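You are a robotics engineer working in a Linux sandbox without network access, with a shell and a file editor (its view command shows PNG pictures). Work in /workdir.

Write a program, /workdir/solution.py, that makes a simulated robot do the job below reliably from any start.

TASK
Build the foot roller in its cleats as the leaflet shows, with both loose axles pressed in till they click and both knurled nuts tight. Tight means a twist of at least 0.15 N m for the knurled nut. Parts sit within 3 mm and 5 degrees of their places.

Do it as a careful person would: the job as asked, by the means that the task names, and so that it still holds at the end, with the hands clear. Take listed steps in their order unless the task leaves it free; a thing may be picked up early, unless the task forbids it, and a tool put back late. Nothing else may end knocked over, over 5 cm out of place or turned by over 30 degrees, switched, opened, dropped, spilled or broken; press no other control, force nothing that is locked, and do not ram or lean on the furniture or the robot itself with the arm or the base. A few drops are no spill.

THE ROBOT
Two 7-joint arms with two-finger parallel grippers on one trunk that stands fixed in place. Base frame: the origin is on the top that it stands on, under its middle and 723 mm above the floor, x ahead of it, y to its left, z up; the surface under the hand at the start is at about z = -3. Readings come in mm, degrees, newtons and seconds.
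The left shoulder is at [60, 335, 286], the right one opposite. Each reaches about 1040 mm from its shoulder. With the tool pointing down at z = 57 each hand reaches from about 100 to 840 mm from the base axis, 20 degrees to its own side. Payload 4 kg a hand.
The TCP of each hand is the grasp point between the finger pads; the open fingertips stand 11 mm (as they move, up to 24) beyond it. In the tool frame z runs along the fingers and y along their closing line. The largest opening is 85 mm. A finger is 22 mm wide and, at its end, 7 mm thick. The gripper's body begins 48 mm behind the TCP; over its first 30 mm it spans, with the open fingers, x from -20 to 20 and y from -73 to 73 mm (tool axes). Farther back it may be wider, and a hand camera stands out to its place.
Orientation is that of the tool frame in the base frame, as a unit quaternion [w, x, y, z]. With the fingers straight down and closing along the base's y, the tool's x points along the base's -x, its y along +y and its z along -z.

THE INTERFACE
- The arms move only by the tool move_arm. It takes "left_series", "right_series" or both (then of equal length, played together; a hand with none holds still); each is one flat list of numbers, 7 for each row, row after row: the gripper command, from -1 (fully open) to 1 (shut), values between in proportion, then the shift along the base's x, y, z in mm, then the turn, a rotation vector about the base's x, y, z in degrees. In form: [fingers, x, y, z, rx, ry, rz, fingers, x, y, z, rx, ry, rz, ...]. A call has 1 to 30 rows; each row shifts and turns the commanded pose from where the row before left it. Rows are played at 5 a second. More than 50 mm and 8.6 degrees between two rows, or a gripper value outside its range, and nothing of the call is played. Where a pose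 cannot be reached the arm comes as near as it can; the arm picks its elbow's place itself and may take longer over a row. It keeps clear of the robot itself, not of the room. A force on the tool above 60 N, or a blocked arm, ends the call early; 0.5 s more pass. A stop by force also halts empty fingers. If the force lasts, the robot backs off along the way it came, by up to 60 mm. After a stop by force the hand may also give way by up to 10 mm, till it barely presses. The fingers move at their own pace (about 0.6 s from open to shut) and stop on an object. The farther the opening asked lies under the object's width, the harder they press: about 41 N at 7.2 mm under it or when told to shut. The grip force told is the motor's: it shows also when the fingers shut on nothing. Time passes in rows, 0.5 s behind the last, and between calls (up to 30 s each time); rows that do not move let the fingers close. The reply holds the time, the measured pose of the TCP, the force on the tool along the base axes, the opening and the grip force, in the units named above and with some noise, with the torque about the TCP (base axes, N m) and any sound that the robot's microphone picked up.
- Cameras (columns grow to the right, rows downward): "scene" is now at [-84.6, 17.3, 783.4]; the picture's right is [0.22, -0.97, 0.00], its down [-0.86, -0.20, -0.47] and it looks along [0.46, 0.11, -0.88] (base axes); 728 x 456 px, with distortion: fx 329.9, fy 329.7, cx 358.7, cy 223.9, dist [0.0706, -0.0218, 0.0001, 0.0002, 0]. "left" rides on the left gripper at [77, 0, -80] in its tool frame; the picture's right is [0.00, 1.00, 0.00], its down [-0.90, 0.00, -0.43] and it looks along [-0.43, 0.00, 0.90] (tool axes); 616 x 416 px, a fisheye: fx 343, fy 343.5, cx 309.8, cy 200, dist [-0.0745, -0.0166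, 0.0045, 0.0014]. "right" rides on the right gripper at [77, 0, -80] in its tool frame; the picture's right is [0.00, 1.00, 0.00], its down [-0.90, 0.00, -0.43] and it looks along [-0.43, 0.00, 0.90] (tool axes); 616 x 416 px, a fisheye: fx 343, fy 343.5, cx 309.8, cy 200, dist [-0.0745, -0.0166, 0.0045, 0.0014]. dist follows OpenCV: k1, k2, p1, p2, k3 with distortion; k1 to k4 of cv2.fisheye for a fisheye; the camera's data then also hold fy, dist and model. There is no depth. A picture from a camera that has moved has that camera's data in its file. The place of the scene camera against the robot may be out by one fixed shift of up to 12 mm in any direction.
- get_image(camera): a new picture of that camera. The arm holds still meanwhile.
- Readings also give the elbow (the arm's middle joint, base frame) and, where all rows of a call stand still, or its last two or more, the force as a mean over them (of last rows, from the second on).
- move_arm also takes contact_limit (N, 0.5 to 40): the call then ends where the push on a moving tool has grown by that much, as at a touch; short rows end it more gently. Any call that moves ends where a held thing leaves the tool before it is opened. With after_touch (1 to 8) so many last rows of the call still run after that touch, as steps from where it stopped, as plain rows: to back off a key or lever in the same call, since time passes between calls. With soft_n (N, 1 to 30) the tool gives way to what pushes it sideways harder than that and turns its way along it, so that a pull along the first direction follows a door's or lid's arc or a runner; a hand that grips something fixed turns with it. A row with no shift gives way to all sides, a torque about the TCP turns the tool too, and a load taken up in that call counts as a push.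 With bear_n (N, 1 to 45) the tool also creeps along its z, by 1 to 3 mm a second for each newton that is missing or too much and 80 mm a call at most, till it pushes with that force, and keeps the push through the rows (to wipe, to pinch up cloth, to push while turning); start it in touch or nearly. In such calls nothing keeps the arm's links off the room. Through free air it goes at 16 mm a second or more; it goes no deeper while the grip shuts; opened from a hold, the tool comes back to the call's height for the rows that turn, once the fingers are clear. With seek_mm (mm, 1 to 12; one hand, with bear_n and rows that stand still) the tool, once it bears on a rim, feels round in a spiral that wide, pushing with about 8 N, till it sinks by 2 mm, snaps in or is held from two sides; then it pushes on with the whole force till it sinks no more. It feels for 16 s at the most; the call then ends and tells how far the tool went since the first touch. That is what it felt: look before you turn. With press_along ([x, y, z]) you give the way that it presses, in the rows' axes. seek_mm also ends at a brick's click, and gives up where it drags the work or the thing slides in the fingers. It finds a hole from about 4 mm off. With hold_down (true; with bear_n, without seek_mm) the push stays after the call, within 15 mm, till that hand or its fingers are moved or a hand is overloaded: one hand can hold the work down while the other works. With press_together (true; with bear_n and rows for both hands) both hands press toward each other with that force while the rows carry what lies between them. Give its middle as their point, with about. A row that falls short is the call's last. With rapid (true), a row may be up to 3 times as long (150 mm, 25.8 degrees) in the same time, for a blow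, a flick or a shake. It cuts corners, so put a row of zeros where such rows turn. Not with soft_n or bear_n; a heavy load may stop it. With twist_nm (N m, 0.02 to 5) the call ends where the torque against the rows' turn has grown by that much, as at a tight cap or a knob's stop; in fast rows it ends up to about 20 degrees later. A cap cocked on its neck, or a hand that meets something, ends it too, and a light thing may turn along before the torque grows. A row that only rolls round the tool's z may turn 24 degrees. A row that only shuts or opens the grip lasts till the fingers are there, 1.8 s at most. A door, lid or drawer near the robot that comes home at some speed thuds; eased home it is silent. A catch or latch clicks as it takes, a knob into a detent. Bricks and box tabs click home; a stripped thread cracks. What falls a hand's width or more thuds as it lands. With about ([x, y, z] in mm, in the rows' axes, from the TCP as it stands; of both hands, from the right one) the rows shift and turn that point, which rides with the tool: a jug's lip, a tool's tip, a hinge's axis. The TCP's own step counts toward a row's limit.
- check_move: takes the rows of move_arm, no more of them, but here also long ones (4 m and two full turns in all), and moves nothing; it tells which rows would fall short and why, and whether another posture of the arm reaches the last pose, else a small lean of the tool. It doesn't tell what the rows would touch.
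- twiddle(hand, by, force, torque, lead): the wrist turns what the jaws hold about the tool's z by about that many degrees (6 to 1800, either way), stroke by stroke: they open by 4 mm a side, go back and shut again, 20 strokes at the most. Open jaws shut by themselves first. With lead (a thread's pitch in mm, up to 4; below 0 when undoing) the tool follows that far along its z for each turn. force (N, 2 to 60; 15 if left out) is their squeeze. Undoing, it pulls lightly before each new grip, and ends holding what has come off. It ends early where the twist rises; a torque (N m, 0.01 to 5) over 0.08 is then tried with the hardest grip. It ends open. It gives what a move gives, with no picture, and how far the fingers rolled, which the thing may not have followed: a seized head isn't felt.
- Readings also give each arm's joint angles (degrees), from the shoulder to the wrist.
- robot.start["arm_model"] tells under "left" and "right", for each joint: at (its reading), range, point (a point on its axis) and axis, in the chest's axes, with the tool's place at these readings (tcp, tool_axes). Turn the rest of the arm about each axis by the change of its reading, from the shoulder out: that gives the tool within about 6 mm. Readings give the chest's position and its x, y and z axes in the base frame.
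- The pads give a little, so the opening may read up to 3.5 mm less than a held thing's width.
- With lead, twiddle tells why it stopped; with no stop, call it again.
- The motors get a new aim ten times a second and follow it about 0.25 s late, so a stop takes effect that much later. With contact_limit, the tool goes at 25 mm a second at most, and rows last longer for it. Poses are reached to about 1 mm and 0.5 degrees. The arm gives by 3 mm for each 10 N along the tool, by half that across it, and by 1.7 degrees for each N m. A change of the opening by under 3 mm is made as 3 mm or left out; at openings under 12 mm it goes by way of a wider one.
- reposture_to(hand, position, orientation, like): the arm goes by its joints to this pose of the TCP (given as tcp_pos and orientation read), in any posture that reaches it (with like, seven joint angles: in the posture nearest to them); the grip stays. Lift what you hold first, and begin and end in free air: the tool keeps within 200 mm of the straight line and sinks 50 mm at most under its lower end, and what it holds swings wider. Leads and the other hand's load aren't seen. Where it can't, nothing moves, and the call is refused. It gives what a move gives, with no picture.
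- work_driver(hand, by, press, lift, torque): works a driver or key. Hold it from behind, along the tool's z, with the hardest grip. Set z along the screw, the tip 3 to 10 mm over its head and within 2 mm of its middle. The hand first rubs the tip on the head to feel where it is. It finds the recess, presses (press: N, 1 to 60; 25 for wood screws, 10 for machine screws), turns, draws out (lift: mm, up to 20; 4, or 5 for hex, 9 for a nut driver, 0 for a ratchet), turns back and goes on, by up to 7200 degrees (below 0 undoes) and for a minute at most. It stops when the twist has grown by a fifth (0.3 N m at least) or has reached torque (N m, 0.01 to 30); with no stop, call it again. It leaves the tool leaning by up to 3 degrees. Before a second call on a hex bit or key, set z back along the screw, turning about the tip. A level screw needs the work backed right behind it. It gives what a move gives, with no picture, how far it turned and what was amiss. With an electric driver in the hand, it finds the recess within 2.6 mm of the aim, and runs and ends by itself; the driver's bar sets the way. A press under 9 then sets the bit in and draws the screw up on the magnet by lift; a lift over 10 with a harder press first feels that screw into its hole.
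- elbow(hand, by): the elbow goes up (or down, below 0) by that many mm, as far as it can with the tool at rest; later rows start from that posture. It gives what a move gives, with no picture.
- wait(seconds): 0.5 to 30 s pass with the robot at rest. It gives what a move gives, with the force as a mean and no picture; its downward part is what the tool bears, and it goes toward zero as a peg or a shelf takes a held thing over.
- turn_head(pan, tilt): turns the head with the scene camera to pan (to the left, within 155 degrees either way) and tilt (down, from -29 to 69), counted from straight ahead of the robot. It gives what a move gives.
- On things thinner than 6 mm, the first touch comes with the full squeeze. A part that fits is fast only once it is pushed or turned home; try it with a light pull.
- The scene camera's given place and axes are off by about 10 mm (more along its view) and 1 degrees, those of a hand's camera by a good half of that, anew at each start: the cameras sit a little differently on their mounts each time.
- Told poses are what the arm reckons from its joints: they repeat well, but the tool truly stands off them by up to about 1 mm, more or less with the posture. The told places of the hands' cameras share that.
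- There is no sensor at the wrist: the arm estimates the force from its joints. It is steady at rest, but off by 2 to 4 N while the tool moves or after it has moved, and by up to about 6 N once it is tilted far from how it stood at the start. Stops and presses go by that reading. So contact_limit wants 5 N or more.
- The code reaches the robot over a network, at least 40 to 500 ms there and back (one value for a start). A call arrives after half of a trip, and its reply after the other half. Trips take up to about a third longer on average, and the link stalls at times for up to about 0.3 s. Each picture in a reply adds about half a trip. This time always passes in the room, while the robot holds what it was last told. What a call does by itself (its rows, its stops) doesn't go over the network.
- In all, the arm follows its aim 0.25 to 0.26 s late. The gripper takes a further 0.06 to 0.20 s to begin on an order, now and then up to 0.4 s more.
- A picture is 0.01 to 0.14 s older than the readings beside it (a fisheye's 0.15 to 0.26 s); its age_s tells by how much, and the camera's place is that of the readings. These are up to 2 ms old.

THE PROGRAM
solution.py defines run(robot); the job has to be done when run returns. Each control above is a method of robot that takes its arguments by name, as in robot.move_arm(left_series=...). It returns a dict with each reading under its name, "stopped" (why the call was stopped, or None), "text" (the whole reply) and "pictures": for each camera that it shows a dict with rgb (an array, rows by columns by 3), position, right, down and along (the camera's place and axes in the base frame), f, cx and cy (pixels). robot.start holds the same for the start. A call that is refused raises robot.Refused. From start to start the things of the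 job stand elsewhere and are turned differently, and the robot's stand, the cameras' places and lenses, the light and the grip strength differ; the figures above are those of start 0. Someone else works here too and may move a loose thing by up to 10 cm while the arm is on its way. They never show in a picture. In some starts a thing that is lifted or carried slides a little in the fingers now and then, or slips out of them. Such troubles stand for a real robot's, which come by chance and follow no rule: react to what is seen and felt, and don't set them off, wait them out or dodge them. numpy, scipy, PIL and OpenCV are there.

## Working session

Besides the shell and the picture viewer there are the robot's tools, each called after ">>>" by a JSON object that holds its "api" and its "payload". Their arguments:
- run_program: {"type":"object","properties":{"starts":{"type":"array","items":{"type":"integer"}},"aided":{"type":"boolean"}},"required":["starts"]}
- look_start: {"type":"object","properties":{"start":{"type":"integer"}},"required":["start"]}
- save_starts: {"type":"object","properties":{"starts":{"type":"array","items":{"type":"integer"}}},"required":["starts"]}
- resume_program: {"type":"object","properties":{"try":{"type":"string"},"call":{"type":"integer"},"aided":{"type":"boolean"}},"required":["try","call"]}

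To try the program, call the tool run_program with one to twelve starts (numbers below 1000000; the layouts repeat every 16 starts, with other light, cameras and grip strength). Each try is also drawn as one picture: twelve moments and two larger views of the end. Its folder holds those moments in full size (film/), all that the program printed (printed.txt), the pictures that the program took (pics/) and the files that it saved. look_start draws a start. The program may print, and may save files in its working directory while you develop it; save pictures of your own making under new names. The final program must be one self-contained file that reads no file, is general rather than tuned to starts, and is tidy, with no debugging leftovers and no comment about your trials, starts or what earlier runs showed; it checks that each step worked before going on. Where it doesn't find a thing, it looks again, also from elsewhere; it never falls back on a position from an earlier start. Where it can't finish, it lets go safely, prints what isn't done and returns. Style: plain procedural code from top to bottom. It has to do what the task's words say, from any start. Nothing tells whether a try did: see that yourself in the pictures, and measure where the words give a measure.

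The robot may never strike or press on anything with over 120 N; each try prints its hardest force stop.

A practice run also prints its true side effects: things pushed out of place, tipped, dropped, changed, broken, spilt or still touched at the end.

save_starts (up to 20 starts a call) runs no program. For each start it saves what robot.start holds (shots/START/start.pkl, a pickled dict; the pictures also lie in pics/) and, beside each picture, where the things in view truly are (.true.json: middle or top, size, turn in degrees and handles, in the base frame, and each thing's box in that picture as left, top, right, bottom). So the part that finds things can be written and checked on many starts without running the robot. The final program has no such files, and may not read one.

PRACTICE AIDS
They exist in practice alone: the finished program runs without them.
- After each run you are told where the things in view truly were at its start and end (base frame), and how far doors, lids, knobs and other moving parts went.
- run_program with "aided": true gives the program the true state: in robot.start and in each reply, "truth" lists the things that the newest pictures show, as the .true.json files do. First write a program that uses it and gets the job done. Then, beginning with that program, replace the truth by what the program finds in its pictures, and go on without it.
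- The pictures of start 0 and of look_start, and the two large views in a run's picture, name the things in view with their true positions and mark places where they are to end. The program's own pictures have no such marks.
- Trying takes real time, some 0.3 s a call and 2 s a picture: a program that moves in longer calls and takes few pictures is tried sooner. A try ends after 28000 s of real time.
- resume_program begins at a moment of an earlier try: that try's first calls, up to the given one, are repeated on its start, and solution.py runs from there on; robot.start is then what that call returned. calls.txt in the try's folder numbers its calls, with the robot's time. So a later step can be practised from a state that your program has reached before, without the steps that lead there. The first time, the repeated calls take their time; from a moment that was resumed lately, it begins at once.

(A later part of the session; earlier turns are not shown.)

```bash
cd /workdir && for r in 7 12 13 18 20; do echo "== $r"; grep -n -B12 -A14 "no cheek is\|no nut is" runs/021_start$r/log.txt | grep -v "stroke\|twist\|   at \[" | cut -c1-260 | head -60; done | head -220
```

```text
== 7
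115-[778 c346 v54]       ! {'stopped': 'stopped in row 21 (left hand): touch'}
117-[781 c348 v54] STEP 15 grooved -78.0 72.0 real 867
118-[781 c348 v54]    shift grooved tilt 90.0 to [ 257.23 -337.85   36.19] 45.0
119-[792 c352 v55]    hover left grooved [ 269.2  -426.56   14.09] moved [ 0.74 -0.05 -0.  ] match 0.78 grow -0.49 grip -89.01 -45.0 [ 0.    0.   12.14] 2.27
120-[798 c355 v55]    held [ 0.11 -0.24 12.57] width 34.6 33.85 [0.4, 0.0, 1.5] 59.6
121-[823 c363 v55]    refused left [ 64.   48.3  -1.   96.2  74.5 -20.2 128.7] [ 73.82  68.51   0.    26.32   0.    85.17 -70.14]
122-[838 c368 v56]    hover left grooved [ 256.33 -347.21   27.59] moved [-0.06 -0.4  -0.02] match 0.86 grow 0.11 grip -3.68 0.0 [ 0.    0.   21.36] 14.92
123-[844 c371 v56]    held [ 0.06  0.11 21.11] width 32.6 33.85 [0.9, -0.2, 2.8] 59.0
124-[857 c374 v56]       ! {'stopped': 'stopped in row 21 (left hand): touch'}
126-[860 c376 v56] STEP 16 cheek 0 108 real 968
127:[860 c376 v56] TROUBLE no cheek is to be had
128-[921 c415 v68]    seen cheek [283.67 171.96  17.73] match 0.51 grow 0.17 hue  tilt 2.91  
129-[921 c415 v68]    seen nut [ 447.61 -344.05    7.46] match 0.7 grow -0.54 hue 0.3 tilt 0.0 [-0. -0.  1.] [-0.99 -0.95 -0.8  -0.66]
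130-[921 c415 v68]    seen nut [450.9  425.37  13.13] match 0.6 grow 0.18 hue 0.31 tilt 56.0 [-0.04 -0.83  0.56] [-0.57 -0.86 -0.97 -0.92 -1.  ]
131-[921 c415 v68]    shift cheek tilt 2.91 to [291.36 192.46  34.61] 0
132-[943 c423 v69]    hover left cheek [283.89 171.47  17.81] moved [ 0.23 -0.49  0.08] match 0.97 grow 0.1 grip -3.65 0.0 [ 0.    0.   16.56] 1.84
133-[949 c426 v69]    held [ 0.27 -0.39 17.09] width 46.1 45.9 [2.5, -0.2, 3.8] 59.7
134-[959 c431 v69]    shift cheek tilt 2.91 to [291.36 192.46  34.61] 0
135-[962 c434 v70]    hover left cheek [292.28 191.92  17.76] moved [ 0.72 -0.46  0.04] match 0.99 grow 0.1 grip -3.68 0.0 [ 0.    0.   16.56] 1.82
136-[968 c437 v70]    held [ 0.2   0.17 16.74] width 46.1 45.9 [2.0, 2.4, 2.9] 59.8
137-[978 c442 v70]    shift cheek tilt 2.91 to [291.36 192.46  34.61] 0
138-[980 c445 v71]    hover left cheek [291.44 191.97  17.8 ] moved [ 0.04 -0.32  0.05] match 0.98 grow 0.06 grip -3.71 0.0 [ 0.    0.   16.56] 1.86
139-[987 c448 v71]    held [ 0.36 -0.16 16.2 ] width 46.1 45.9 [1.3, 1.7, 1.9] 58.8
140-[997 c453 v71]    shift cheek tilt 2.9 to [291.36 192.46  34.61] 0
141-[999 c456 v72]    hover left cheek [291.34 192.09  17.78] moved [ 0.08 -0.22  0.07] match 0.99 grow 0.11 grip -3.75 0.0 [ 0.    0.   16.56] 1.81
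--
201-[1285 c587 v76]       borne 0.55
202-[1286 c588 v76] STEP 18 nut -78.0 124 real 2619
203:[1286 c588 v76] TROUBLE no nut is to be had
204-[1353 c627 v88]    seen nut [450.68 425.27  13.15] match 0.56 grow 0.11 hue 0.32 tilt 56.0 [-0.04 -0.83  0.56] [-0.56 -0.86 -0.97 -0.92 -1.  ]
205:[1353 c627 v88] TROUBLE no nut is to be had
206-[1422 c666 v100]    seen nut [450.27 419.94  20.93] match 0.58 grow -0.38 hue 0.31 tilt 0.0 [ 0. -0.  1.] [-0.97 -0.96 -0.94 -0.91 -0.78 -0.76 -0.35]
207-[1440 c673 v101]    hover left nut [452.22 419.44  20.93] moved [ 1.95 -0.5  -0.  ] match 1.0 grow -0.16 grip -3.68 0.0 [ 0.    0.   20.42] 6.55
208-[1446 c676 v101]    held [ 0.36 -0.21 19.98] width 25.9 24.48 [3.3, -0.6, 0.2] 59.7
209-[1463 c680 v101]       ! {'stopped': 'stopped in row 12 (left hand): touch'}
== 12
116-[708 c328 v53]    held [ 0.16  0.05 21.21] width 33.6 33.16 [-0.6, 0.2, 0.3] 68.9
117-[722 c332 v53]       ! {'stopped': 'stopped in row 20 (right hand): touch'}
119-[725 c334 v53] STEP 15 grooved -78.0 72.0 real 799
120-[725 c334 v53]    shift grooved tilt 90.0 to [ 233.69 -260.98   36.44] 45.0
121-[738 c341 v54]    hover left grooved [ 214.64 -360.06   14.51] moved [-0.41  0.52 -0.  ] match 0.83 grow -0.5 grip -83.68 -45.0 [ 0.    0.   12.21] 1.87
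122-[744 c344 v54]    held [-0.58 -0.29 12.29] width 33.6 33.16 [-1.1, -1.6, 2.3] 68.3
123-[772 c355 v55]    hover left grooved [ 230.13 -268.67   27.79] moved [ 0.76 -0.17 -0.02] match 0.9 grow 0.11 grip -0.86 0.0 [ 0.    0.   21.07] 14.22
124-[778 c358 v55]    held [-0.13 -0.17 21.21] width 32.3 33.16 [-1.9, -2.5, 1.7] 68.1
125-[789 c361 v55]       ! {'stopped': 'stopped in row 20 (left hand): touch'}
127-[792 c363 v55] STEP 16 cheek 0 108 real 875
128:[792 c363 v55] TROUBLE no cheek is to be had
129-[844 c402 v67]    seen cheek [317.6  238.16  18.49] match 0.52 grow 0.06 hue  tilt 2.32  
130-[844 c402 v67]    seen nut [ 481.1  -266.32   21.22] match 0.76 grow -0.48 hue 0.22 tilt 0.0 [-0. -0.  1.] [-0.99 -0.96 -0.8  -0.65]
131-[844 c402 v67]    seen nut [437.12 342.32  21.19] match 0.73 grow -0.48 hue 0.23 tilt 0.0 [ 0. -0.  1.] [-0.99 -0.91 -0.89 -0.88 -0.85 -0.74 -0.72 -0.59]
132-[865 c409 v68]    hover right cheek [318.64 237.9   18.49] moved [ 1.04 -0.25 -0.  ] match 0.96 grow 0.08 grip -0.86 0.11 [ 0.    0.   17.21] 1.19
133-[871 c412 v68]    held [ 0.11 -0.07 17.42] width 45.1 44.96 [0.1, -0.1, 1.8] 68.0
134-[880 c416 v68]       ! {'stopped': 'stopped in row 12 (right hand): touch'}
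136-[883 c418 v68] STEP 17 nut 78.0 124 real 982
137-[896 c425 v69]    hover left nut [438.18 342.15  21.19] moved [ 1.06 -0.17 -0.  ] match 0.96 grow -0.09 grip -0.86 0.0 [ 0.    0.   20.23] 6.05
138-[901 c428 v69]    held [ 0.12  0.16 20.61] width 25.9 23.98 [-0.1, -1.0, 1.4] 69.3
139-[916 c432 v69]       ! {'stopped': 'stopped in row 13 (left hand): touch'}
== 13
138-[915 c417 v46]       ! {'stopped': 'stopped in row 4 (left hand): the torque grew by the amount asked'}
146-[922 c424 v46]       borne 0.54
147-[923 c425 v46] STEP 18 nut -78.0 124 real 1898
148:[923 c425 v46] TROUBLE no nut is to be had
149-[973 c464 v58]    seen nut [161.13 626.7   15.73] match 0.62 grow -0.73 hue 0.24 tilt 36.0 [-0.09  0.58  0.81] [-0.73 -0.42 -0.57]
150-[973 c464 v58]    shift nut tilt 36.0 to [204.94 573.52  39.94] -16.0
151-[990 c472 v59]    hover left nut [160.46 628.35  15.73] moved [-0.67  1.65  0.  ] match 0.94 grow 0.34 grip 98.9 20.0 [-2.    0.   15.88] 4.27
152-[995 c475 v59]    held [-2.09  0.2  15.94] width 26.4 24.86 [1.2, 0.2, -1.0] 39.1
153-[1019 c483 v60]    hover left nut [206.23 571.2   24.12] moved [ 1.21  0.04 -0.  ] match 0.88 grow -0.06 grip 3.37 0.0 [ 0.    0.   20.56] 6.86
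154-[1024 c486 v60]    held [-0.33  0.09 20.78] width 26.4 24.86 [1.2, 1.1, -0.1] 38.8
155-[1042 c490 v60]       ! {'stopped': 'stopped in row 11 (left hand): touch'}
== 18
134-[743 c407 v68]    hover right grooved [ 199.99 -109.99   23.77] moved [-0.41  0.77 -0.02] match 0.95 grow 0.08 grip -9.34 0.0 [ 0.    0.   21.92] 16.35
135-[748 c410 v68]    held [-0.37 -0.31 21.63] width 34.3 35.25 [1.3, -1.2, 0.3] 59.1
137-[764 c416 v68] STEP 15 grooved -78.0 72.0 real 901
138-[764 c416 v68]    shift grooved tilt 0.0 to [ 320.33 -311.78   32.75] 5.0
139-[770 c420 v69]    hover right grooved [ 285.33 -396.64   23.79] moved [-0.56 -0.47 -0.02] match 0.89 grow 0.05 grip -9.34 5.0 [0. 0. 9.] 2.8
140-[776 c423 v69]    held [ 0.1  -0.58  8.93] width 34.7 35.25 [-0.3, -0.9, 0.1] 59.3
141-[788 c431 v70]    hover right grooved [ 320.21 -311.64   23.77] moved [ 1.07  0.59 -0.02] match 0.93 grow 0.12 grip -9.34 0.0 [ 0.    0.   21.92] 16.35
142-[793 c434 v70]    held [ 0.08 -0.17 21.73] width 35.5 35.25 [0.6, -1.7, -0.5] 59.6
143-[803 c437 v70]       ! {'stopped': 'stopped in row 21 (right hand): touch'}
145-[806 c439 v70] STEP 16 cheek 0 108 real 963
146:[806 c439 v70] TROUBLE no cheek is to be had
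147-[852 c478 v82]    seen cheek [337.24 173.8   14.42] match 0.52 grow -0.1 hue  tilt 4.71  
148-[852 c478 v82]    seen nut [381.66 258.58  16.78] match 0.73 grow -0.51 hue 0.42 tilt 0.0 [-0. -0.  1.] [-1.   -0.94 -0.9  -0.9  -0.75 -0.6  -0.59]
149-[852 c478 v82]    seen nut [ 445.91 -239.6    16.71] match 0.7 grow -0.49 hue 0.3 tilt 0.0 [-0.  0.  1.] [-1.   -0.91 -0.9  -0.78 -0.62]
150-[860 c482 v83]    hover left cheek [337.6  173.18  14.4 ] moved [ 0.36 -0.63 -0.02] match 0.97 grow -0.09 grip -9.37 0.07 [ 0.    0.   17.22] 1.19
151-[865 c485 v83]    held [ 0.55  0.26 17.88] width 48.4 47.8 [-0.2, -0.9, -2.8] 59.7
152-[875 c489 v83]       ! {'stopped': 'stopped in row 12 (left hand): touch'}
154-[878 c491 v83] STEP 17 nut 78.0 124 real 1049
155-[886 c496 v84]    hover left nut [382.91 258.1   16.78] moved [ 1.25 -0.48 -0.  ] match 0.74 grow -0.04 grip -9.34 0.0 [ 0.    0.   20.79] 7.37
156-[890 c499 v84]    held [-0.2   0.23 20.72] width 27.7 25.49 [0.5, -0.4, -2.1] 59.9
157-[905 c503 v84]       ! {'stopped': 'stopped in row 12 (left hand): touch'}
== 20
108-[665 c322 v43]    hover left grooved [ 280.47 -337.57   13.12] moved [ 1.06  0.26 -0.01] match 0.71 grow -0.12 grip 83.03 0.0 [4.   0.   9.22] 7.8
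109-[670 c325 v43]    held [4.16 0.04 9.78] width 33.6 33.12 [0.1, 0.6, 1.2] 95.7
110-[686 c333 v44]    hover left grooved [ 289.43 -277.87   20.76] moved [-0.76 -1.   -0.02] match 0.92 grow 0.11 grip -8.24 0.0 [ 0.    0.   21.06] 14.18
111-[692 c336 v44]    held [ 0.3  -0.15 20.84] width 33.3 33.12 [0.7, 1.1, 0.5] 95.3
112-[703 c340 v44]       ! {'stopped': 'stopped in row 20 (left hand): touch'}
114-[706 c342 v44] STEP 16 cheek 0 108 real 834
115-[718 c349 v45]    hover right cheek [323.74 229.31  11.82] moved [0. 0. 0.] match 0.0 grow 0.02 grip -8.2 0.09 [ 0.   0.  17.2] 1.38
116-[718 c349 v45] TROUBLE the cheek is not where it was
117-[771 c389 v57]    seen cheek [382.36 189.14  11.25] match 0.64 grow 0.23 hue  tilt 4.22  
118-[771 c389 v57]    seen nut [ 488.08 -232.61    1.01] match 0.7 grow -0.49 hue 0.3 tilt 0.0 [-0.  0.  1.] [-0.97 -0.95 -0.85 -0.73]
119-[771 c389 v57]    seen nut [416.07 370.63  14.25] match 0.62 grow -0.47 hue 0.3 tilt 0.0 [ 0. -0.  1.] [-0.96 -0.96 -0.94 -0.93 -0.83 -0.82 -0.7  -0.7 ]
120:[771 c389 v57] TROUBLE no cheek is to be had
121-[832 c428 v69]    seen cheek [382.28 189.4   11.83] match 0.7 grow 0.09 hue  tilt 1.99  
122-[832 c428 v69]    seen nut [ 488.1  -232.71    1.01] match 0.76 grow -0.27 hue 0.3 tilt 0.0 [0. 0. 1.] [-1.   -0.92 -0.91 -0.69 -0.65]
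123-[832 c428 v69]    seen nut [416.17 370.55  14.26] match 0.56 grow -0.42 hue 0.32 tilt 0.0 [-0. -0.  1.] [-0.99 -0.94 -0.9  -0.89 -0.66]
124-[832 c428 v69]    shift cheek tilt 1.99 to [413.7  220.28  27.81] 0
125-[850 c435 v70]    hover left cheek [382.42 188.67  11.79] moved [ 0.14 -0.74 -0.04] match 0.97 grow -0.01 grip -8.24 0.0 [-51.     0.    16.39] 1.7
126-[856 c438 v70]    held [-50.75   0.11  16.91] width 44.8 44.91 [0.8, 0.8, 1.5] 94.5
127-[867 c446 v71]    hover left cheek [364.06 226.8   11.93] moved [ 0.06 -0.68 -0.06] match 0.96 grow -0.05 grip -8.3 0.54 [ 0.   0.  17.2] 1.84
128-[873 c449 v71]    held [ 0.12 -0.33 17.37] width 45.1 44.91 [1.9, 1.3, -1.0] 94.8
129-[884 c453 v71]       ! {'stopped': 'stopped in row 12 (left hand): touch'}
131-[887 c455 v71] STEP 17 nut 78.0 124 real 1033
132-[893 c459 v72]    hover left nut [417.48 369.64  14.25] moved [ 1.31 -0.92 -0.  ] match 0.98 grow -0.14 grip -8.24 0.0 [ 0.    0.   20.22] 6.11
133-[898 c462 v72]    held [-0.   -0.18 20.25] width 26.0 23.95 [0.9, -0.9, 1.5] 95.7
134-[914 c466 v72]       ! {'stopped': 'stopped in row 12 (left hand): touch'}
```

```bash
cd /workdir && cat src/50_parts.py src/55_survey.py
```

```text
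# ------------------------------------------------------------------ finding the parts

def make_part(kind, centre, axis=UP):
    """A part of this job's size. The axis points to its top; for a cheek it runs along its length."""
    size = np.array(SIZES[kind]) * job.scale
    part = (box(centre, about_z(heading(axis)), size / 2) if kind == "cheek"
            else cylinder(centre, unit(axis), size[0] / 2, size[1]))
    part.kind, part.identity = kind, object()
    return part


def count_of(kind, things):
    return sum(thing.kind == kind for thing in things)


def tilt_of(part):
    """How far the part's bore is from upright."""
    return np.degrees(np.arccos(min(abs(part.axes[2, 2]), 1)))


def outline(view, solid):
    """Points round the solid's outline as the view has it, and the way out from each."""
    if len(solid.half) == 2:
        narrower, shorter = TAPERS.get(solid.kind, (0, 0))
        local = np.vstack([radius * ring(UP, 30) + end * half * UP for end in (-1, 1)
                           for radius, half in (solid.half - [narrower, 0], solid.half - [0, shorter])])
    else:
        local = solid.half * [(x, y, z) for x in (-1, 1) for y in (-1, 1) for z in (-1, 1)]
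    corners = from_frame(solid, local)
    sight, toward = unit(solid.centre - view.centre), corners - view.centre
    flat = toward @ np.column_stack(across(sight)) / (toward @ sight)[:, None]
    loop = corners[cv2.convexHull(flat.astype(np.float32), returnPoints=False).ravel()]
    sides = np.roll(loop, -1, axis=0) - loop
    ends = np.cumsum(length(sides))
    at = np.arange(0.5, ends[-1], np.sqrt(ends[-1]) / 4.5)
    side = np.searchsorted(ends, at)
    points = loop[side] + sides[side] - unit(sides[side]) * (ends[side] - at)[:, None]
    out = unit(np.cross(sides[side], points - view.centre))
    return points, out * np.sign(np.sum(out * (points - solid.centre), axis=1))[:, None]


def bore_rims(view, part):
    """Points round the mouths of the part's bores that face the view, and the way in from each."""
    normal = part.axes[:, 2] * np.sign(part.axes[:, 2] @ (view.centre - part.centre))
    places = ROW * job.scale if part.kind == "cheek" else [0.0]
    spokes = np.tile(ring(normal, 20), (len(places), 1))
    mouths = part.centre + part.half[-1] * normal + np.outer(np.repeat(places, 20), part.axes[:, 0])
    points = mouths + BORES[part.kind] / 2 * job.scale * spokes
    inward = unit(np.cross(np.cross(normal, spokes), points - view.centre))
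    facing = unit(view.centre - mouths) @ normal > 0.5
    return points[facing], (inward * -np.sign(np.sum(inward * spokes, axis=1))[:, None])[facing]


def mark_work(view):
    """Marks where the view shows the work in its cleats: no outline can be told against that."""
    view.work = np.zeros(view.red.shape, np.float32)
    for solid in job.fixed:
        points, out = outline(view, solid)
        cv2.fillPoly(view.work, [project(view, points + 2 * out).round().astype(np.int32)], 1)
    return view


def in_the_open(view, points):
    """Which points are in sight, neither in line with the work nor down behind the mat's edge."""
    pixels, level = project(view, points), job.mat.centre[2]
    behind = (points[..., 2] < level - 4) & (ground_level(on_level(view, pixels, level)) > job.table)
    return in_sight(view, pixels) & (sample(view.work, pixels) < 0.5) & ~behind


def edges(view, points, ways, reach, onto_ground):
    """How far along each way the wood or brass ends; NaN where no such edge is seen."""
    steps = np.arange(-reach - 3, reach + 3, 0.25)
    pixels = project(view, points[:, None] + steps[:, None] * ways[:, None])
    per_pixel = 1 / np.mean(length(pixels[:, 1] - pixels[:, 0]))
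    fall = -ndimage.gaussian_filter1d(sample(view.tint, pixels), 0.7 * per_pixel, axis=1, order=1)
    fall *= per_pixel * (np.abs(steps) <= reach) * in_sight(view, pixels)
    if onto_ground:
        warmth = sample(view.warmth, pixels)
        inner, outer = (np.roll(warmth, int(round(by * per_pixel)), axis=1) for by in (2, -2.5))
        fall *= (inner > outer + 0.12) & (outer < 0.1 + 0.12 * inner)
    return np.where(fall.max(axis=1) > 1.5, steps[np.argmax(fall, axis=1)], np.nan)


def fit_part(part, views, reaches, play=(20, 20, 0.15, 0.01, 0.01, 20)):
    """The part moved onto its edges in the views, by about play (shift, turn) at the most.

    The result's "match" is the share of its edges in sight that the pictures bear out.
    """
    fitted = Record(**vars(part))
    give = np.array([*play[:3], *np.radians(play[3:]), 0.5])
    total = np.zeros(7)
    fitted.match = 0.0
    for reach in reaches:
        rows, offsets = [], []
        for view in views:
            traces = [(*outline(view, fitted), True)]
            if part.kind in BORES and reach <= 3:
                traces.append((*bore_rims(view, fitted), False))
            for points, ways, onto_ground in traces:
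                if len(points):
                    seen = in_the_open(view, points)
                    offsets.append(edges(view, points, ways, reach, onto_ground)[seen])
                    rows.append(np.column_stack([ways, np.cross(points - fitted.centre, ways),
                                                 np.ones(len(ways))])[seen])
        rows, offsets = np.vstack(rows), np.concatenate(offsets)
        expected, found = len(offsets), ~np.isnan(offsets)
        if found.sum() < 12:
            fitted.match = 0.0
            break
        rows, offsets, step = rows[found], offsets[found], np.zeros(7)
        for tolerance in reach * np.array([1, 0.5, 0.3]):
            weighted = rows.T / (1 + ((offsets - rows @ step) / tolerance) ** 2)
            step = np.linalg.solve(weighted @ rows + np.diag(give**-2), weighted @ offsets - total / give**2)
        total[:6] += step[:6]
        fitted.centre = fitted.centre + step[:3]
        fitted.axes = turn_matrix(np.degrees(step[3:6])) @ fitted.axes
        fitted.match = np.sum(np.abs(offsets - rows @ step) < 0.7) / expected * (abs(step[6]) < 1.2)
        fitted.grow = step[6]  # DEV
    return fitted


def ground_level(points):
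    """The height of the mat, or else the table, under the points."""
    on_mat = (np.abs(to_frame(job.mat, points)[..., :2]) < job.mat.half).all(axis=-1)
    return np.where(on_mat, job.mat.centre[2], job.table)


def occupied(views, cells, heights):
    """Which cells look like wood or brass, at these heights, in nearly all views that show them."""
    seen, warm = np.zeros((2, *cells.shape[:-1]))
    for height in heights:
        points = cells + height * UP
        for view in views:
            pixels = project(view, points)
            shown = in_sight(view, pixels) & (unit(view.centre - points)[..., 2] > 0.6)
            seen += shown
            warm[shown] += sample(view.warmth, pixels[shown]) > 0.16
    return (warm >= 2 * len(heights)) & (warm > 0.79 * seen) & (distance(job.leaflet, cells) > 0)


def views_of(views, point, count=5):
    """The nearest views that show the point with some room round it."""
    near = point + 22 * ring(UP, 6)
    showing = [view for view in views if in_sight(view, project(view, near)).all()]
    return sorted(showing, key=lambda view: length(view.centre - point))[:count]


def hue(views, point):
    """How yellow (above 0) or red the thing at the point is, against the bare table."""
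    hues = []
    for view in views:
        spokes = ring(unit(point - view.centre), 12)
        own = project(view, point + np.vstack([5 * spokes, 9 * spokes]))
        near = point + np.vstack([radius * ring(UP, 16) for radius in (35, 50)])
        bare = sample(view.warmth, project(view, near)) < 0.15
        if bare.any():
            ground = sample(view.greenness, project(view, near)) - 0.12 * (ground_level(near) > job.table)
            hues.append(np.median((sample(view.greenness, own) - np.median(ground[bare]))
                                  / np.maximum(sample(view.warmth, own), 0.2)))
    return np.median(hues) if hues else 0.0


def resting(kind, point, axis=UP, level=None):
    """A round part that rests with its axis so on this level, or else on the ground at the point."""
    part = make_part(kind, point, axis)
    slant = np.radians(tilt_of(part))
    height = part.half @ [np.sin(slant), np.cos(slant)]
    part.centre = np.array([*point[:2], height + (ground_level(point) if level is None else level)])
    return part


def ways_to_rest(kind, point):
    """A part at this point standing on end, lying on its side, and tipped off any step beside it."""
    spokes = ring(UP, 12) @ job.mat.axes.T
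    ways = []
    for level in set(ground_level(point + 10 * spokes)):
        axes = [UP, *spokes[:6]]
        raised = ~clear_of([mat_solid()] + job.fixed, [*point[:2], level + 5] + 30 * spokes, 0)
        if raised.any():
            off = -unit(spokes[raised].sum(axis=0))
            axes += [UP + np.tan(np.radians(tilt)) * off for tilt in (26, 36, 46, -56)]
        ways += [resting(kind, point, axis, level) for axis in axes]
    return ways


def red_limit(hues):
    """The hue that parts the red, fluted rollers from the pale parts: each are about half of all."""
    middle = np.sort(hues)[len(hues) // 4:len(hues) - len(hues) // 4]
    widest = np.argmax(np.diff(middle))
    return middle[widest:widest + 2].mean()


def round_part_at(views, point):
    """The roller or nut that best explains the views at this place, however it lies; or None."""
    views = views_of(views, point)
    if len(views) < 2:
        return None
    kinds = {"fluted"} if hue(views, point) < job.red_limit else {"grooved", "nut"}
    kinds &= {step.kind for step in job.steps}
    tried = [fit_part(part, views, (8, 5, 3, 2)) for kind in kinds for part in ways_to_rest(kind, point)]
    return max(tried, key=lambda part: part.match + 0.04 * (tilt_of(part) < 8), default=None)


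def flip(part):
    part.axes = part.axes @ about_y(180)


def hole_at_top(views, nut):
    """Whether the end that is taken for the nut's top is the one that is dark in the middle."""
    votes = []
    for view in views_of(views, nut.centre, 8):
        facing = unit(view.centre - nut.centre) @ nut.axes[:, 2]
        normal = nut.axes[:, 2] * np.sign(facing)
        face = nut.centre + nut.half[1] * normal
        if unit(view.centre - face) @ normal > 0.4:
            middle, rim = (sample(view.green, project(view, face + radius * ring(normal, 12)))
                           for radius in (2.2, 8))
            shade = np.percentile(middle, 25) / np.median(rim)
            votes.append(facing * np.clip((0.8 - shade) / 0.15, -1, 2))
    nut.votes = np.array(votes)  # DEV
    return sum(votes) > 0.4


def width_at(view, axle, along):
    """How wide the axle looks at this distance from its middle; NaN where it is out of sight."""
    aside = unit(np.cross(axle.axes[:, 2], view.centre - axle.centre))
    frame = Record(centre=axle.centre, axes=np.column_stack([axle.axes[:, 2], aside, UP]))
    pixels = project(view, from_frame(frame, grid(along + np.arange(-1.5, 2), np.arange(-10, 10.1, 0.25))))
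    profile = sample(view.tint, pixels).mean(axis=0)
    wood = profile > (profile.max() + min(profile[[0, -1]])) / 2
    return 0.25 * wood.sum() if in_sight(view, pixels).all() else np.nan


def blunt_at_top(views, axle):
    """Whether the end that is taken for the axle's top is the blunt one, not the tapered one."""
    end = axle.half[1] - 3
    votes = [width_at(view, axle, end) - width_at(view, axle, -end) for view in views_of(views, axle.centre)]
    axle.votes = np.array(votes)  # DEV
    return np.nansum(np.clip(votes, -1, 1)) > 0


def long_part_in(views, cells, mask, kind):
    """The cheek, or an axle, that lies flat within the mask; or None."""
    span, breadth = np.sort(SIZES[kind])[::-1][:2] * job.scale
    offsets = grid(np.arange(-120, 121, CELL), np.arange(-120, 121, CELL))
    best = (0.6, None, None)
    for yaw in range(0, 180, 3):
        along, aside = np.abs(offsets @ about_z(yaw)).transpose(2, 0, 1)[:2]
        inside = (along < span / 2) & (aside < breadth / 2 - 1)
        beside = (along < span / 2 + 14) & (aside < breadth / 2 + 14) & ~inside
        shape = (inside / inside.sum() - 0.4 * beside / beside.sum()).astype(np.float32)
        score = cv2.filter2D(mask.astype(np.float32), -1, shape, borderType=cv2.BORDER_CONSTANT)
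        if score.max() > best[0]:
            best = (score.max(), cells[score > score.max() - 1e-4][0], yaw + job.mat.yaw)
    _, centre, yaw = best
    if centre is None or len(views_of(views, centre)) < 2:
        return None
    part = fit_part(make_part(kind, centre, about_z(yaw)[:, 0]), views_of(views, centre), (8, 6, 4, 3, 2),
                    (20, 20, 20, 30, 30, 30))
    return part if part.match > 0.35 else None


def peaks(cells, mask, least):
    """The middles of the mask's round patches that are at least so far from its border."""
    depth = ndimage.gaussian_filter(ndimage.distance_transform_edt(mask), 1) * CELL
    found = []
    while depth.max() > least and len(found) < 40:
        found.append(cells.reshape(-1, 3)[np.argmax(depth)])
        depth[length(cells[..., :2] - found[-1][:2]) < depth.max() + 11] = 0
    return found


def clear_of(solids, cells, margin):
    mask = np.ones(cells.shape[:-1], bool)
    for solid in solids:
        mask &= distance(solid, cells) > margin
    return mask


def standing_axles(views, cells):
    """The axles that stand in their sockets. A socket is noted as a fixed thing."""
    axles = []
    mask = occupied(views, cells, (40, 65, 90, 115)) & (distance(job.base, cells) > 15)
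    for point in peaks(cells, mask, 2.2):
        near = views_of(views, point + 70 * UP)
        if len(near) >= 2:
            axle = fit_part(resting("axle", point), near, (5, 3, 2))
            if axle.match > 0.27 and clear_of(axles, axle.centre, 15):
                axles.append(axle)
                foot = axle.centre - axle.half[1] * UP
                if clear_of(job.sockets, foot, 3):
                    job.sockets.append(post(foot, 16.5 * job.scale, 25))
    return axles


def find_parts(views, middle, half):
    """All loose parts within a rectangle that is set square to the mat."""
    cells = from_frame(Record(centre=middle, axes=job.mat.axes),
                       grid(np.arange(-half[0], half[0], CELL), np.arange(-half[1], half[1], CELL)))
    cells[..., 2] = ground_level(cells)
    views = [mark_work(view) for view in views]
    parts = standing_axles(views, cells)
    mask = ndimage.binary_closing(occupied(views, cells, [7]), iterations=4)
    cells += 7 * UP
    mask &= clear_of(job.fixed + job.sockets, cells, 4)
    for kind in ("cheek", "axle"):
        part = long_part_in(views, cells, mask, kind)
        if part is not None:
            parts.append(part)
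            mask &= distance(part, cells * [1, 1, 0] + part.centre * UP) > 4
    points = peaks(cells, mask, 6.5)
    if len(points) > 11 and len(job.steps) == len(leaflet_steps()):
        job.red_limit = red_limit([hue(views_of(views, point), point) for point in points])
        say("   hues", np.sort([hue(views_of(views, point), point) for point in points]), job.red_limit)  # DEV
    found = filter(None, (round_part_at(views, point) for point in points))
    for part in sorted(found, key=lambda part: -part.match):
        spare = count_of(part.kind, parts) >= count_of(part.kind, job.steps)
        if part.match > (0.45 if spare else 0.25) and clear_of(parts + job.fixed, part.centre, 6):
            part.hue = hue(views_of(views, part.centre), part.centre)  # DEV
            parts.append(part)
        else: say("   poor", part.kind, part.centre, "match", part.match, "grow", getattr(part, "grow", 0), "tilt", tilt_of(part))  # DEV
    for part in parts:
        if ((part.kind == "nut" and hole_at_top(views, part))
                or (part.kind == "axle" and tilt_of(part) > 8 and blunt_at_top(views, part))):
            flip(part)
    for part in parts: say("   seen", part.kind, part.centre, "match", part.match, "grow", part.grow, "hue", getattr(part, "hue", ""), "tilt", tilt_of(part), part.axes[:, 2] if part.kind in ONE_WAY_UP else "", getattr(part, "votes", ""))  # DEV
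    return parts


# ------------------------------------------------------------------ getting to know the workplace

def find_workplace():
    """Finds the mat and the cleats roughly, with the head's camera. Returns the cleats' middle."""
    view = make_view(job.now["pictures"]["scene"])
    for pan in (15, 0, 30, -15, 15):
        job.mat = find_mat(view)
        cleats = None if job.mat is None else find_cleats(view, job.mat)
        if cleats is not None:
            job.table = job.mat.centre[2] - MAT_THICKNESS
            job.leaflet = leaflet_space(job.mat, 15)
            job.fixed = [box(job.mat.centre, job.mat.axes, [*job.mat.half, 160])]
            return cleats
        note(job.robot.turn_head(pan=pan, tilt=60))
        view = look("scene")
    raise Trouble("the mat with the cleats is not to be seen")


def view_of_cleats(hand, cleats, turn, pitch, place):
    """A picture of the cleats with the hand so turned and its camera at about this place."""
    yaw = heading(cleats - shoulder(hand)) + 180 + turn
    return look_from(hand, [camera_pose(cleats + about_z(yaw) @ (np.array(place) * [near, near, 1] + up * UP),
                                        yaw, pitch * near)
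                            for near in (1, 0.7, 0.4, 0) for up in (0, 25, 50, 90)])


def view_from_above(hand, spot, height=380):
    """A picture down on the ground from about over this spot."""
    away = unit((spot - shoulder(hand)) * [1, 1, 0])
    return look_from(hand, [camera_pose(spot + aside * away + (height + up) * UP, job.mat.yaw + 180, pitch)
                            for aside in (0, 50, -50, 100, -100, 160, -160) for up in (0, -40, 40)
                            for pitch in (-12, 0, 12)])


def views_of_half(hand, shift=0):
    """Pictures of the hand's half of the mat and of the table round it."""
    job.opening[hand] = FULL_OPENING
    spots = [(130, 70), (-40, 70), (-40, 240), (130, 240), (150, 410), (0, 430)]
    views = [view_from_above(hand, from_frame(job.mat, [x + shift, SIDE[hand] * (y + abs(shift)), 0]))
             for x, y in spots]
    return [view for view in views if view is not None]


def calibrate(hand, cleats):
    """Finds the hand camera's mount, and the base cheek as this arm has it, from the two holes.

    Returns the pictures of this hand's half of the table, which serve for both.
    """
    _DEV.tag = "cal"  # DEV
    stands = [(90, 0, (-30, 150, 255)), (90, 25, (-110, -130, 230)), (90, -20, (-130, 0, 280)),
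              (-90, -20, (-130, 0, 280)), (-90, 25, (-110, 130, 230)), (-90, 0, (-30, -150, 255))]
    views = [view_of_cleats(hand, cleats, *stand) for stand in stands[::-SIDE[hand]]]
    _DEV.tag = "survey"  # DEV
    half = views_of_half(hand)
    for turn in (0, 50, -50, None):
        sights = [(view, base_holes(view, cleats)) for view in views + half if view is not None]
        sights = [sight for sight in sights if sight[1] is not None]
        fit = fit_mount(sights, cleats) if len(sights) >= 4 else None
        if fit is not None: say("   doubt", fit.doubt, [s[0].n for s in sights])  # DEV
        if fit is not None and np.sum(fit.misses < 1) >= 5 and fit.doubt < (2 if turn is None else 1.4):
            break
        if turn is None:
            raise Trouble(f"the {hand} camera does not find the holes of the base cheek")
        views += [view_of_cleats(hand, cleats, turn, pitch, place) for _, pitch, place in stands[:3]]
    job.mount[hand] = fit.mount
    job.top[hand] = Record(centre=(fit.near + fit.far) / 2, axes=about_z(heading(fit.far - fit.near)),
                           scale=length(fit.far - fit.near) / (ROW[2] - ROW[1]))
    return half


def agree_on_height(views):
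    """Shifts both cameras along their tools till they see the base cheek at the same height."""
    level = np.mean([job.top[hand].centre[2] for hand in SIDE])
    for hand in SIDE:
        view = next(view for view in views if view.camera == hand)
        job.mount[hand][:3] += (job.top[hand].centre[2] - level) * view.tool.axes[:, 2] @ view.axes
        job.top[hand].centre[2] = level
    return [remounted(view, job.mount[view.camera]) for view in views]


def learn_workplace():
    """Finds the cleats, the mat and all loose parts."""
    cleats = find_workplace()
    views = agree_on_height(calibrate("left", cleats) + calibrate("right", cleats))
    left, right = job.top["left"], job.top["right"]
    job.scale = (left.scale + right.scale) / 2
    thickness = SIZES["cheek"][2] * job.scale
    job.base = make_part("cheek", (left.centre + right.centre - thickness * UP) / 2,
                         left.axes[:, 0] + right.axes[:, 0])
    mat = job.mat
    mat.centre = np.array([*(mat.centre + job.base.centre - cleats)[:2], job.base.centre[2] - thickness / 2])
    mat.axes, mat.yaw = job.base.axes, heading(job.base.axes[:, 0])
    job.table = mat.centre[2] - MAT_THICKNESS * job.scale
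    measure_mat(views)
    job.leaflet = leaflet_space(mat, 3)
    job.fixed = [box(job.base.centre - thickness / 2 * UP, mat.axes, size / 2) for size in CLEATS * job.scale]
    job.fixed.append(job.base)
    job.fixed += [post(from_frame(job.base, [x * job.scale, 0, thickness / 2]), 6, STUD_HEIGHT * job.scale)
                  for x in ROW[[0, 3]]]
    say("scale", job.scale, "mat", mat.centre, mat.half, "left-right", left.centre - right.centre)  # DEV
    job.parts = find_parts(views, mat.centre, mat.half + 200)


def survey(shift):
    """Finds all loose parts anew, from places that are shifted against the first ones."""
    _DEV.tag = "survey%d" % _DEV.calls  # DEV
    hands = sorted(SIDE, key=job.parked.get)
    views = views_of_half(hands[0], shift) + views_of_half(hands[1], shift)
    job.parts = find_parts(views, job.mat.centre, job.mat.half + 200)
```

```bash
cd /workdir && cat src/60_grasp.py
```

```text
# ------------------------------------------------------------------ planning a grip

def grip_pose(part, axes, offset):
    """The tool's pose that has the part's middle at this offset from the TCP."""
    return Record(centre=part.centre - axes @ offset, axes=axes)


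def top_offset(part):
    """Where the middle of an upright part lies in the tool frame when it is held for fitting."""
    return UP * (fingertips(2 * part.half[-2]) - GRIP_DEPTH[part.kind] + part.half[-1])


def has_failed(hand, pose):
    return any(grip.hand == hand and length(grip.pose.centre - pose.centre) < 20
               and length(turn_vector(grip.pose.axes.T @ pose.axes)) < 20 for grip in job.failed)


def make_grip(hand, part, axes, offset, breadth):
    """A grip that is come down on from above. Its room is below 0 if that cannot be."""
    pose, closing = grip_pose(part, axes, offset), axes[:, 1]
    way_up = unit(UP - closing[2] * closing) * (90 if part.kind == "axle" and tilt_of(part) < 45 else 55)
    grip = Record(hand=hand, part=part, pose=pose, over=shifted(pose, way_up), offset=offset,
                  breadth=breadth, opening=breadth + 14, room=-1.0)
    if reaches(hand, pose) and reaches(hand, grip.over) and not has_failed(hand, pose):
        solids = obstacles(part)
        grip.room = min(hand_room(hand, shifted(pose, share * way_up), grip.opening, solids) - margin
                        for share, margin in ((0, 0), (0.5, 0), (1, 9)))
    return grip


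def top_grip(hands, part):
    """The best grip from which one of the hands can fit the part as it stands, or None."""
    home = tool_axes(job.mat.yaw + 180)
    if part.kind == "cheek":
        choices = [part.axes @ tool_axes(yaw) for yaw in (0, 180)]
    elif tilt_of(part) < 8 and (part.axes[2, 2] > 0 or part.kind not in ONE_WAY_UP):
        choices = [about_z(turn) @ home for turn in range(-180, 180, 15)]
    else:
        return None
    grips = [make_grip(hand, part, axes, top_offset(part), 2 * part.half[-2])
             for hand in hands for axes in choices]
    return max((grip for grip in grips if grip.room > 1), default=None,
               key=lambda grip: (min(grip.room, 6) - length(turn_vector(grip.pose.axes.T @ home)) / 45
                                 - 3 * job.parked[grip.hand]))


def deepest_grip(hand, part, yaw, pitches, depths, breadth, off_middle):
    """The deepest grip in which the fingertips end less than these depths under the part's middle.

    Of the two pitches and depths, the first are for taking the part, the second for setting it down.
    """
    tips, slants, axes = fingertips(breadth), np.radians(pitches), tool_axes(yaw, pitches[0])
    for ahead in np.arange(tips - 17, tips - 2.5, 1.5):
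        for aside in (0, 2, -2, 4, -4) + (6, -6, 8, -8) * (part.kind in OFF_MIDDLE):
            lowest = (tips - ahead) * np.cos(slants) + 11 * np.abs(np.sin(slants)) - aside * np.sin(slants)
            if (lowest < depths).all():
                offset = np.array([aside, 0, ahead]) - off_middle @ axes
                grip = make_grip(hand, part, axes, offset, breadth)
                if grip.room > 1.5:
                    return Record(**vars(grip), then=pitches[1])
    return None


def ways_to_turn(part, lie):
    """The tool's yaw, its pitch for taking the part and for setting it down, and the breadth gripped.

    Between the two pitches the part turns about the closing line, till its top is at the angle
    lie from upright: 0, 90 or 180.
    """
    if part.kind == "cheek":
        return [(heading(part.axes[:, 0]) + turn, pitch, pitch, 2 * part.half[1])
                for turn in (0, 180) for pitch in range(-40, 41, 10)]
    radius, half = part.half
    axis = part.axes[:, 2]
    yaws = job.mat.yaw + np.arange(0, 360, 30) if tilt_of(part) < 8 else heading(axis) + np.array([0, 180])
    ways = []
    for yaw in yaws:
        for down in [-axis] if part.kind in ONE_WAY_UP else [axis, -axis]:
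            along = heading([-down[2], down @ about_z(yaw)[:, 0]])
            for goal in {wrap(lie), wrap(-lie)}:
                ways += [(yaw, pitch, wrap(pitch - along + goal), 2 * radius) for pitch in range(-65, 50, 5)]
        if lie == 90 and tilt_of(part) > 80 and part.kind != "axle":
            ways += [(yaw + 90, pitch, pitch, 2 * half) for pitch in range(-60, 50, 15)]
    return [way for way in ways if -66 < way[2] < 48]


def turning_grips(hand, part, lie):
    """Grips by which the hand can put the part down with this lie, easiest first."""
    ways = ways_to_turn(part, lie)
    ways.sort(key=lambda way: max(abs(way[1]), abs(way[2])) + abs(wrap(way[0] - 180)) / 30)
    for along in OFF_MIDDLE.get(part.kind, [0]):
        off_middle = along * part.axes[:, 0 if part.kind == "cheek" else 2]
        point = part.centre + off_middle
        ground = ground_level(point + 15 * ring(UP, 8)).min()
        depths = (point[2] - ground - 0.5, part.half[0 if lie == 90 else -1] - 0.5)
        for yaw, pitch, then, breadth in ways:
            if reaches(hand, Record(centre=point + 12 * UP, axes=tool_axes(yaw, pitch))):
                grip = deepest_grip(hand, part, yaw, (pitch, then), depths, breadth, off_middle)
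                if grip is not None:
                    yield grip


def free_spots(part, lie):
    """Places on the mat with room round them, those on the part's way to the cleats first.

    An axle stands only in a socket.
    """
    others = others_than(part)
    if part.kind == "axle" and lie == 0:
        return [socket.centre - socket.half[1] * UP for socket in job.sockets
                if clear_of(others, socket.centre, 3)]
    deep, wide = job.mat.half - max(40, part.half[1] + 5)
    spots = from_frame(job.mat, grid(np.arange(-deep, deep, 30), np.arange(-wide, wide, 30))).reshape(-1, 3)
    room = np.min([distance(solid, spots + 8 * UP) for solid in job.fixed + job.sockets + others], axis=0)
    cost = length(spots - part.centre) + 0.8 * length(spots - job.base.centre) - 6 * np.minimum(room, 70)
    return [spots[i] for i in np.argsort(cost) if room[i] > 34]


def serves(hand, spot):
    """Whether the hand can come straight down on a part that stands at this spot."""
    return all(reaches(hand, Record(centre=spot + up * UP, axes=tool_axes(job.mat.yaw + 180)))
               for up in (25, 120))


def landings(grip, spots, lie):
    """Grips at which the part can be let go again on these spots, those with the least swing first."""
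    held = in_hand(grip.pose, grip.part)
    start = posture(grip.hand, grip.pose)
    for spot in spots:
        options = []
        for yaw in job.mat.yaw + np.arange(0, 360, 30):
            axes = tool_axes(yaw, grip.then)
            put = carried(Record(centre=spot, axes=axes), held)
            put.centre = spot + UP * put.half[0 if lie == 90 else -1]
            joints = posture(grip.hand, grip_pose(put, axes, grip.offset))
            if joints is not None:
                options.append((np.abs(joints - start) @ [1, 1, 1, 1, 1, 1, 0.5], axes, put))
        beside = [solid for solid in obstacles(grip.part)[2:] if distance(solid, spot) > 1]
        for _, axes, put in sorted(options, key=lambda option: option[0]):
            release = make_grip(grip.hand, put, axes, grip.offset, grip.breadth)
            if release.room > 0 and gap(part_balls(put), beside) > 9:
                yield release
                if lie != 90 and put.kind != "cheek":
                    break


def shifts(part, lie, hands):
    """Grips and landings that put the part down with this lie, within reach of one of the hands."""
    spots = free_spots(part, lie)
    for hand in sorted(SIDE, key=lambda hand: length(part.centre - shoulder(hand))):
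        shared = list(islice((spot for spot in spots if serves(hand, spot)
                              and any(serves(taker, spot) for taker in hands)), 40))
        for grip in islice(turning_grips(hand, part, lie), 4):
            for release in islice(landings(grip, shared, lie), 15 if lie == 90 else 6):
                yield grip, release


def plan_shift(part, hands, below=270):
    """A grip and a landing that leave the part standing ready for one of the hands, or None.

    If need be the part first goes on its side, or a nut on its head, where it can be turned further.
    """
    for lie in range(0, min(below, {"cheek": 90, "nut": 270}.get(part.kind, 180)), 90):
        for grip, release in shifts(part, lie, SIDE if lie else hands):
            if plan_shift(release.part, hands, lie) if lie else top_grip(hands, release.part):
                return grip, release
    return None


# ------------------------------------------------------------------ taking a part

def look_closely(grip):
    """Goes to just above the grip. Returns its part as the hand's camera has it from there."""
    part = grip.part
    if width(grip.hand) > grip.opening + 3:
        set_fingers(grip.hand, grip.opening)
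    travel(grip.hand, grip.over)
    set_fingers(grip.hand, grip.opening)
    _DEV.tag = "hover " + part.kind  # DEV
    view = mark_work(look(grip.hand))
    if np.mean(in_the_open(view, outline(view, part)[0])) < (0.2 if part.kind in OFF_MIDDLE else 0.5):
        say("   blind", part.kind)  # DEV
        return part
    seen = fit_part(part, [view], (6, 4, 3, 2, 1.5))
    say("   hover", grip.hand, part.kind, seen.centre, "moved", seen.centre - part.centre, "match", seen.match, "grow", getattr(seen, "grow", 0), "grip", heading(grip.pose.axes[:, 0]), angle_between(grip.pose.axes[:, 0], UP) - 90, grip.offset, grip.room)  # DEV
    if seen.match < 0.25:
        raise Trouble(f"the {part.kind} is not where it was")
    if part.kind == "nut" and part.axes[2, 2] > 0.99 and hole_at_top([view], seen):
        flip(seen)
    return seen


def feel(hand, goal, step, slack):
    """Feels the way to the goal. Returns how far short of it something is met.

    A touch more than slack short of the goal may be an error of the arm's estimate, and is tried again.
    """
    way = unit(goal.centre - job.aim[hand].centre)
    for _ in range(2):
        stopped = move(hand, goal, step, contact_limit=8.5)
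        short = (goal.centre - tool(hand).centre) @ way if stopped else 0.0
        if short < slack or "left the tool" in stopped:
            break
    return short


def take(grip):
    """Grips the part and lifts it. False if a close look shows that it lies the other way round."""
    hand, part = grip.hand, grip.part
    job.failed.append(grip)
    seen = look_closely(grip)
    if seen.axes[:, 2] @ part.axes[:, 2] < 0:
        flip(part)
        return False
    turn = about_z(turn_vector(seen.axes @ part.axes.T)[2] if part.kind == "cheek" or tilt_of(part) > 8 else 0)
    pose = Record(centre=seen.centre + turn @ (grip.pose.centre - part.centre), axes=turn @ grip.pose.axes)
    way_up = unit(grip.over.centre - grip.pose.centre)
    go(hand, shifted(pose, grip.over.centre - grip.pose.centre - 20 * way_up))
    short = feel(hand, pose, 45, 2.5)
    if short:
        go(hand, shifted(pose, (short + 1.5) * way_up))
    if short > 2.5 or abs(set_fingers(hand, 0) - grip.breadth) > 4.5:
        set_fingers(hand, grip.opening)
        go(hand, shifted(pose, grip.over.centre - grip.pose.centre))
        raise Trouble(f"the fingers did not get the {part.kind}")
    held = in_hand(tool(hand), seen)
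    say("   held", held.centre, "width", width(hand), grip.breadth, job.now[hand + "_wrist_force"], job.now[hand + "_finger_force"])  # DEV
    held.centre[1] = 0
    held.source = Record(hand=hand, pose=job.aim[hand], over=shifted(job.aim[hand], 55 * UP))
    job.held[hand] = held
    job.parts = others_than(part)
    job.failed.pop()
    go(hand, held.source.over)
    return True


def holds(hand):
    return job.held[hand] is not None and width(hand) > 1.2 * job.held[hand].half.min()


def lower(hand, goal, step=4.0, slack=np.inf):
    """Feels the way down to the goal with a part. Returns how far above it something is met."""
    short = feel(hand, goal, step, slack)
    if not holds(hand):
        raise Trouble("the part has slipped out of the fingers")
    return short


def seek(hand, force, reach):
    """Feels round for the hole or peg under the held part, and pushes the part on with this force."""
    press(hand, force, 4, seek_mm=reach, press_along=[0, 0, -1])


def let_go(hand, z):
    """Opens the fingers and draws them straight up to the height z."""
    if job.opening[hand] == 0:
        set_fingers(hand, width(hand) + 14)
    job.held[hand] = None
    go(hand, at_height(job.aim[hand], z))


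def set_down(release):
    """Sets what the hand holds down, on the ground or into its socket, and lets go of it."""
    hand, held = release.hand, job.held[release.hand]
    job.failed.append(release)
    travel(hand, release.over)
    job.failed.pop()
    upright = tilt_of(carried(release.pose, held)) < 8
    short = lower(hand, shifted(release.pose, 0.7 * UP), slack=8)
    for reach in (5, 10):
        if held.kind == "axle" and upright and short > 15:
            seek(hand, 10, reach)
            short = tool(hand).centre[2] - release.pose.centre[2]
            say("   socket", tool(hand).centre - release.pose.centre)  # DEV
    part = carried(tool(hand), held)
    if part.kind != "cheek" and not 8 < tilt_of(part) < 82:
        part = resting(part.kind, part.centre, part.axes[:, 2] * (UP if upright else 1 - UP))
    job.parts.append(part)
    let_go(hand, release.over.centre[2])
    rise(hand, part.centre[2] + part.half[-1] * upright + 45)


def fetch(kind, hands):
    """Gets a part of this kind into one of the hands, held from above. Returns that hand."""
    for _ in range(7):
        parts = sorted((part for part in job.parts if part.kind == kind),
                       key=lambda part: length(part.centre - job.base.centre))
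        grip = next(filter(None, (top_grip(hands, part) for part in parts)), None)
        if grip is not None:
            if take(grip):
                return grip.hand
            continue
        grip, release = next(filter(None, (plan_shift(part, hands) for part in parts)), (None, None))
        if grip is not None:
            say("   shift", kind, "tilt", tilt_of(grip.part), "to", release.pose.centre, grip.then)  # DEV
            if take(grip):
                set_down(release)
        elif job.failed:
            job.failed.clear()
        else:
            break
    raise Trouble(f"no {kind} is to be had")
```

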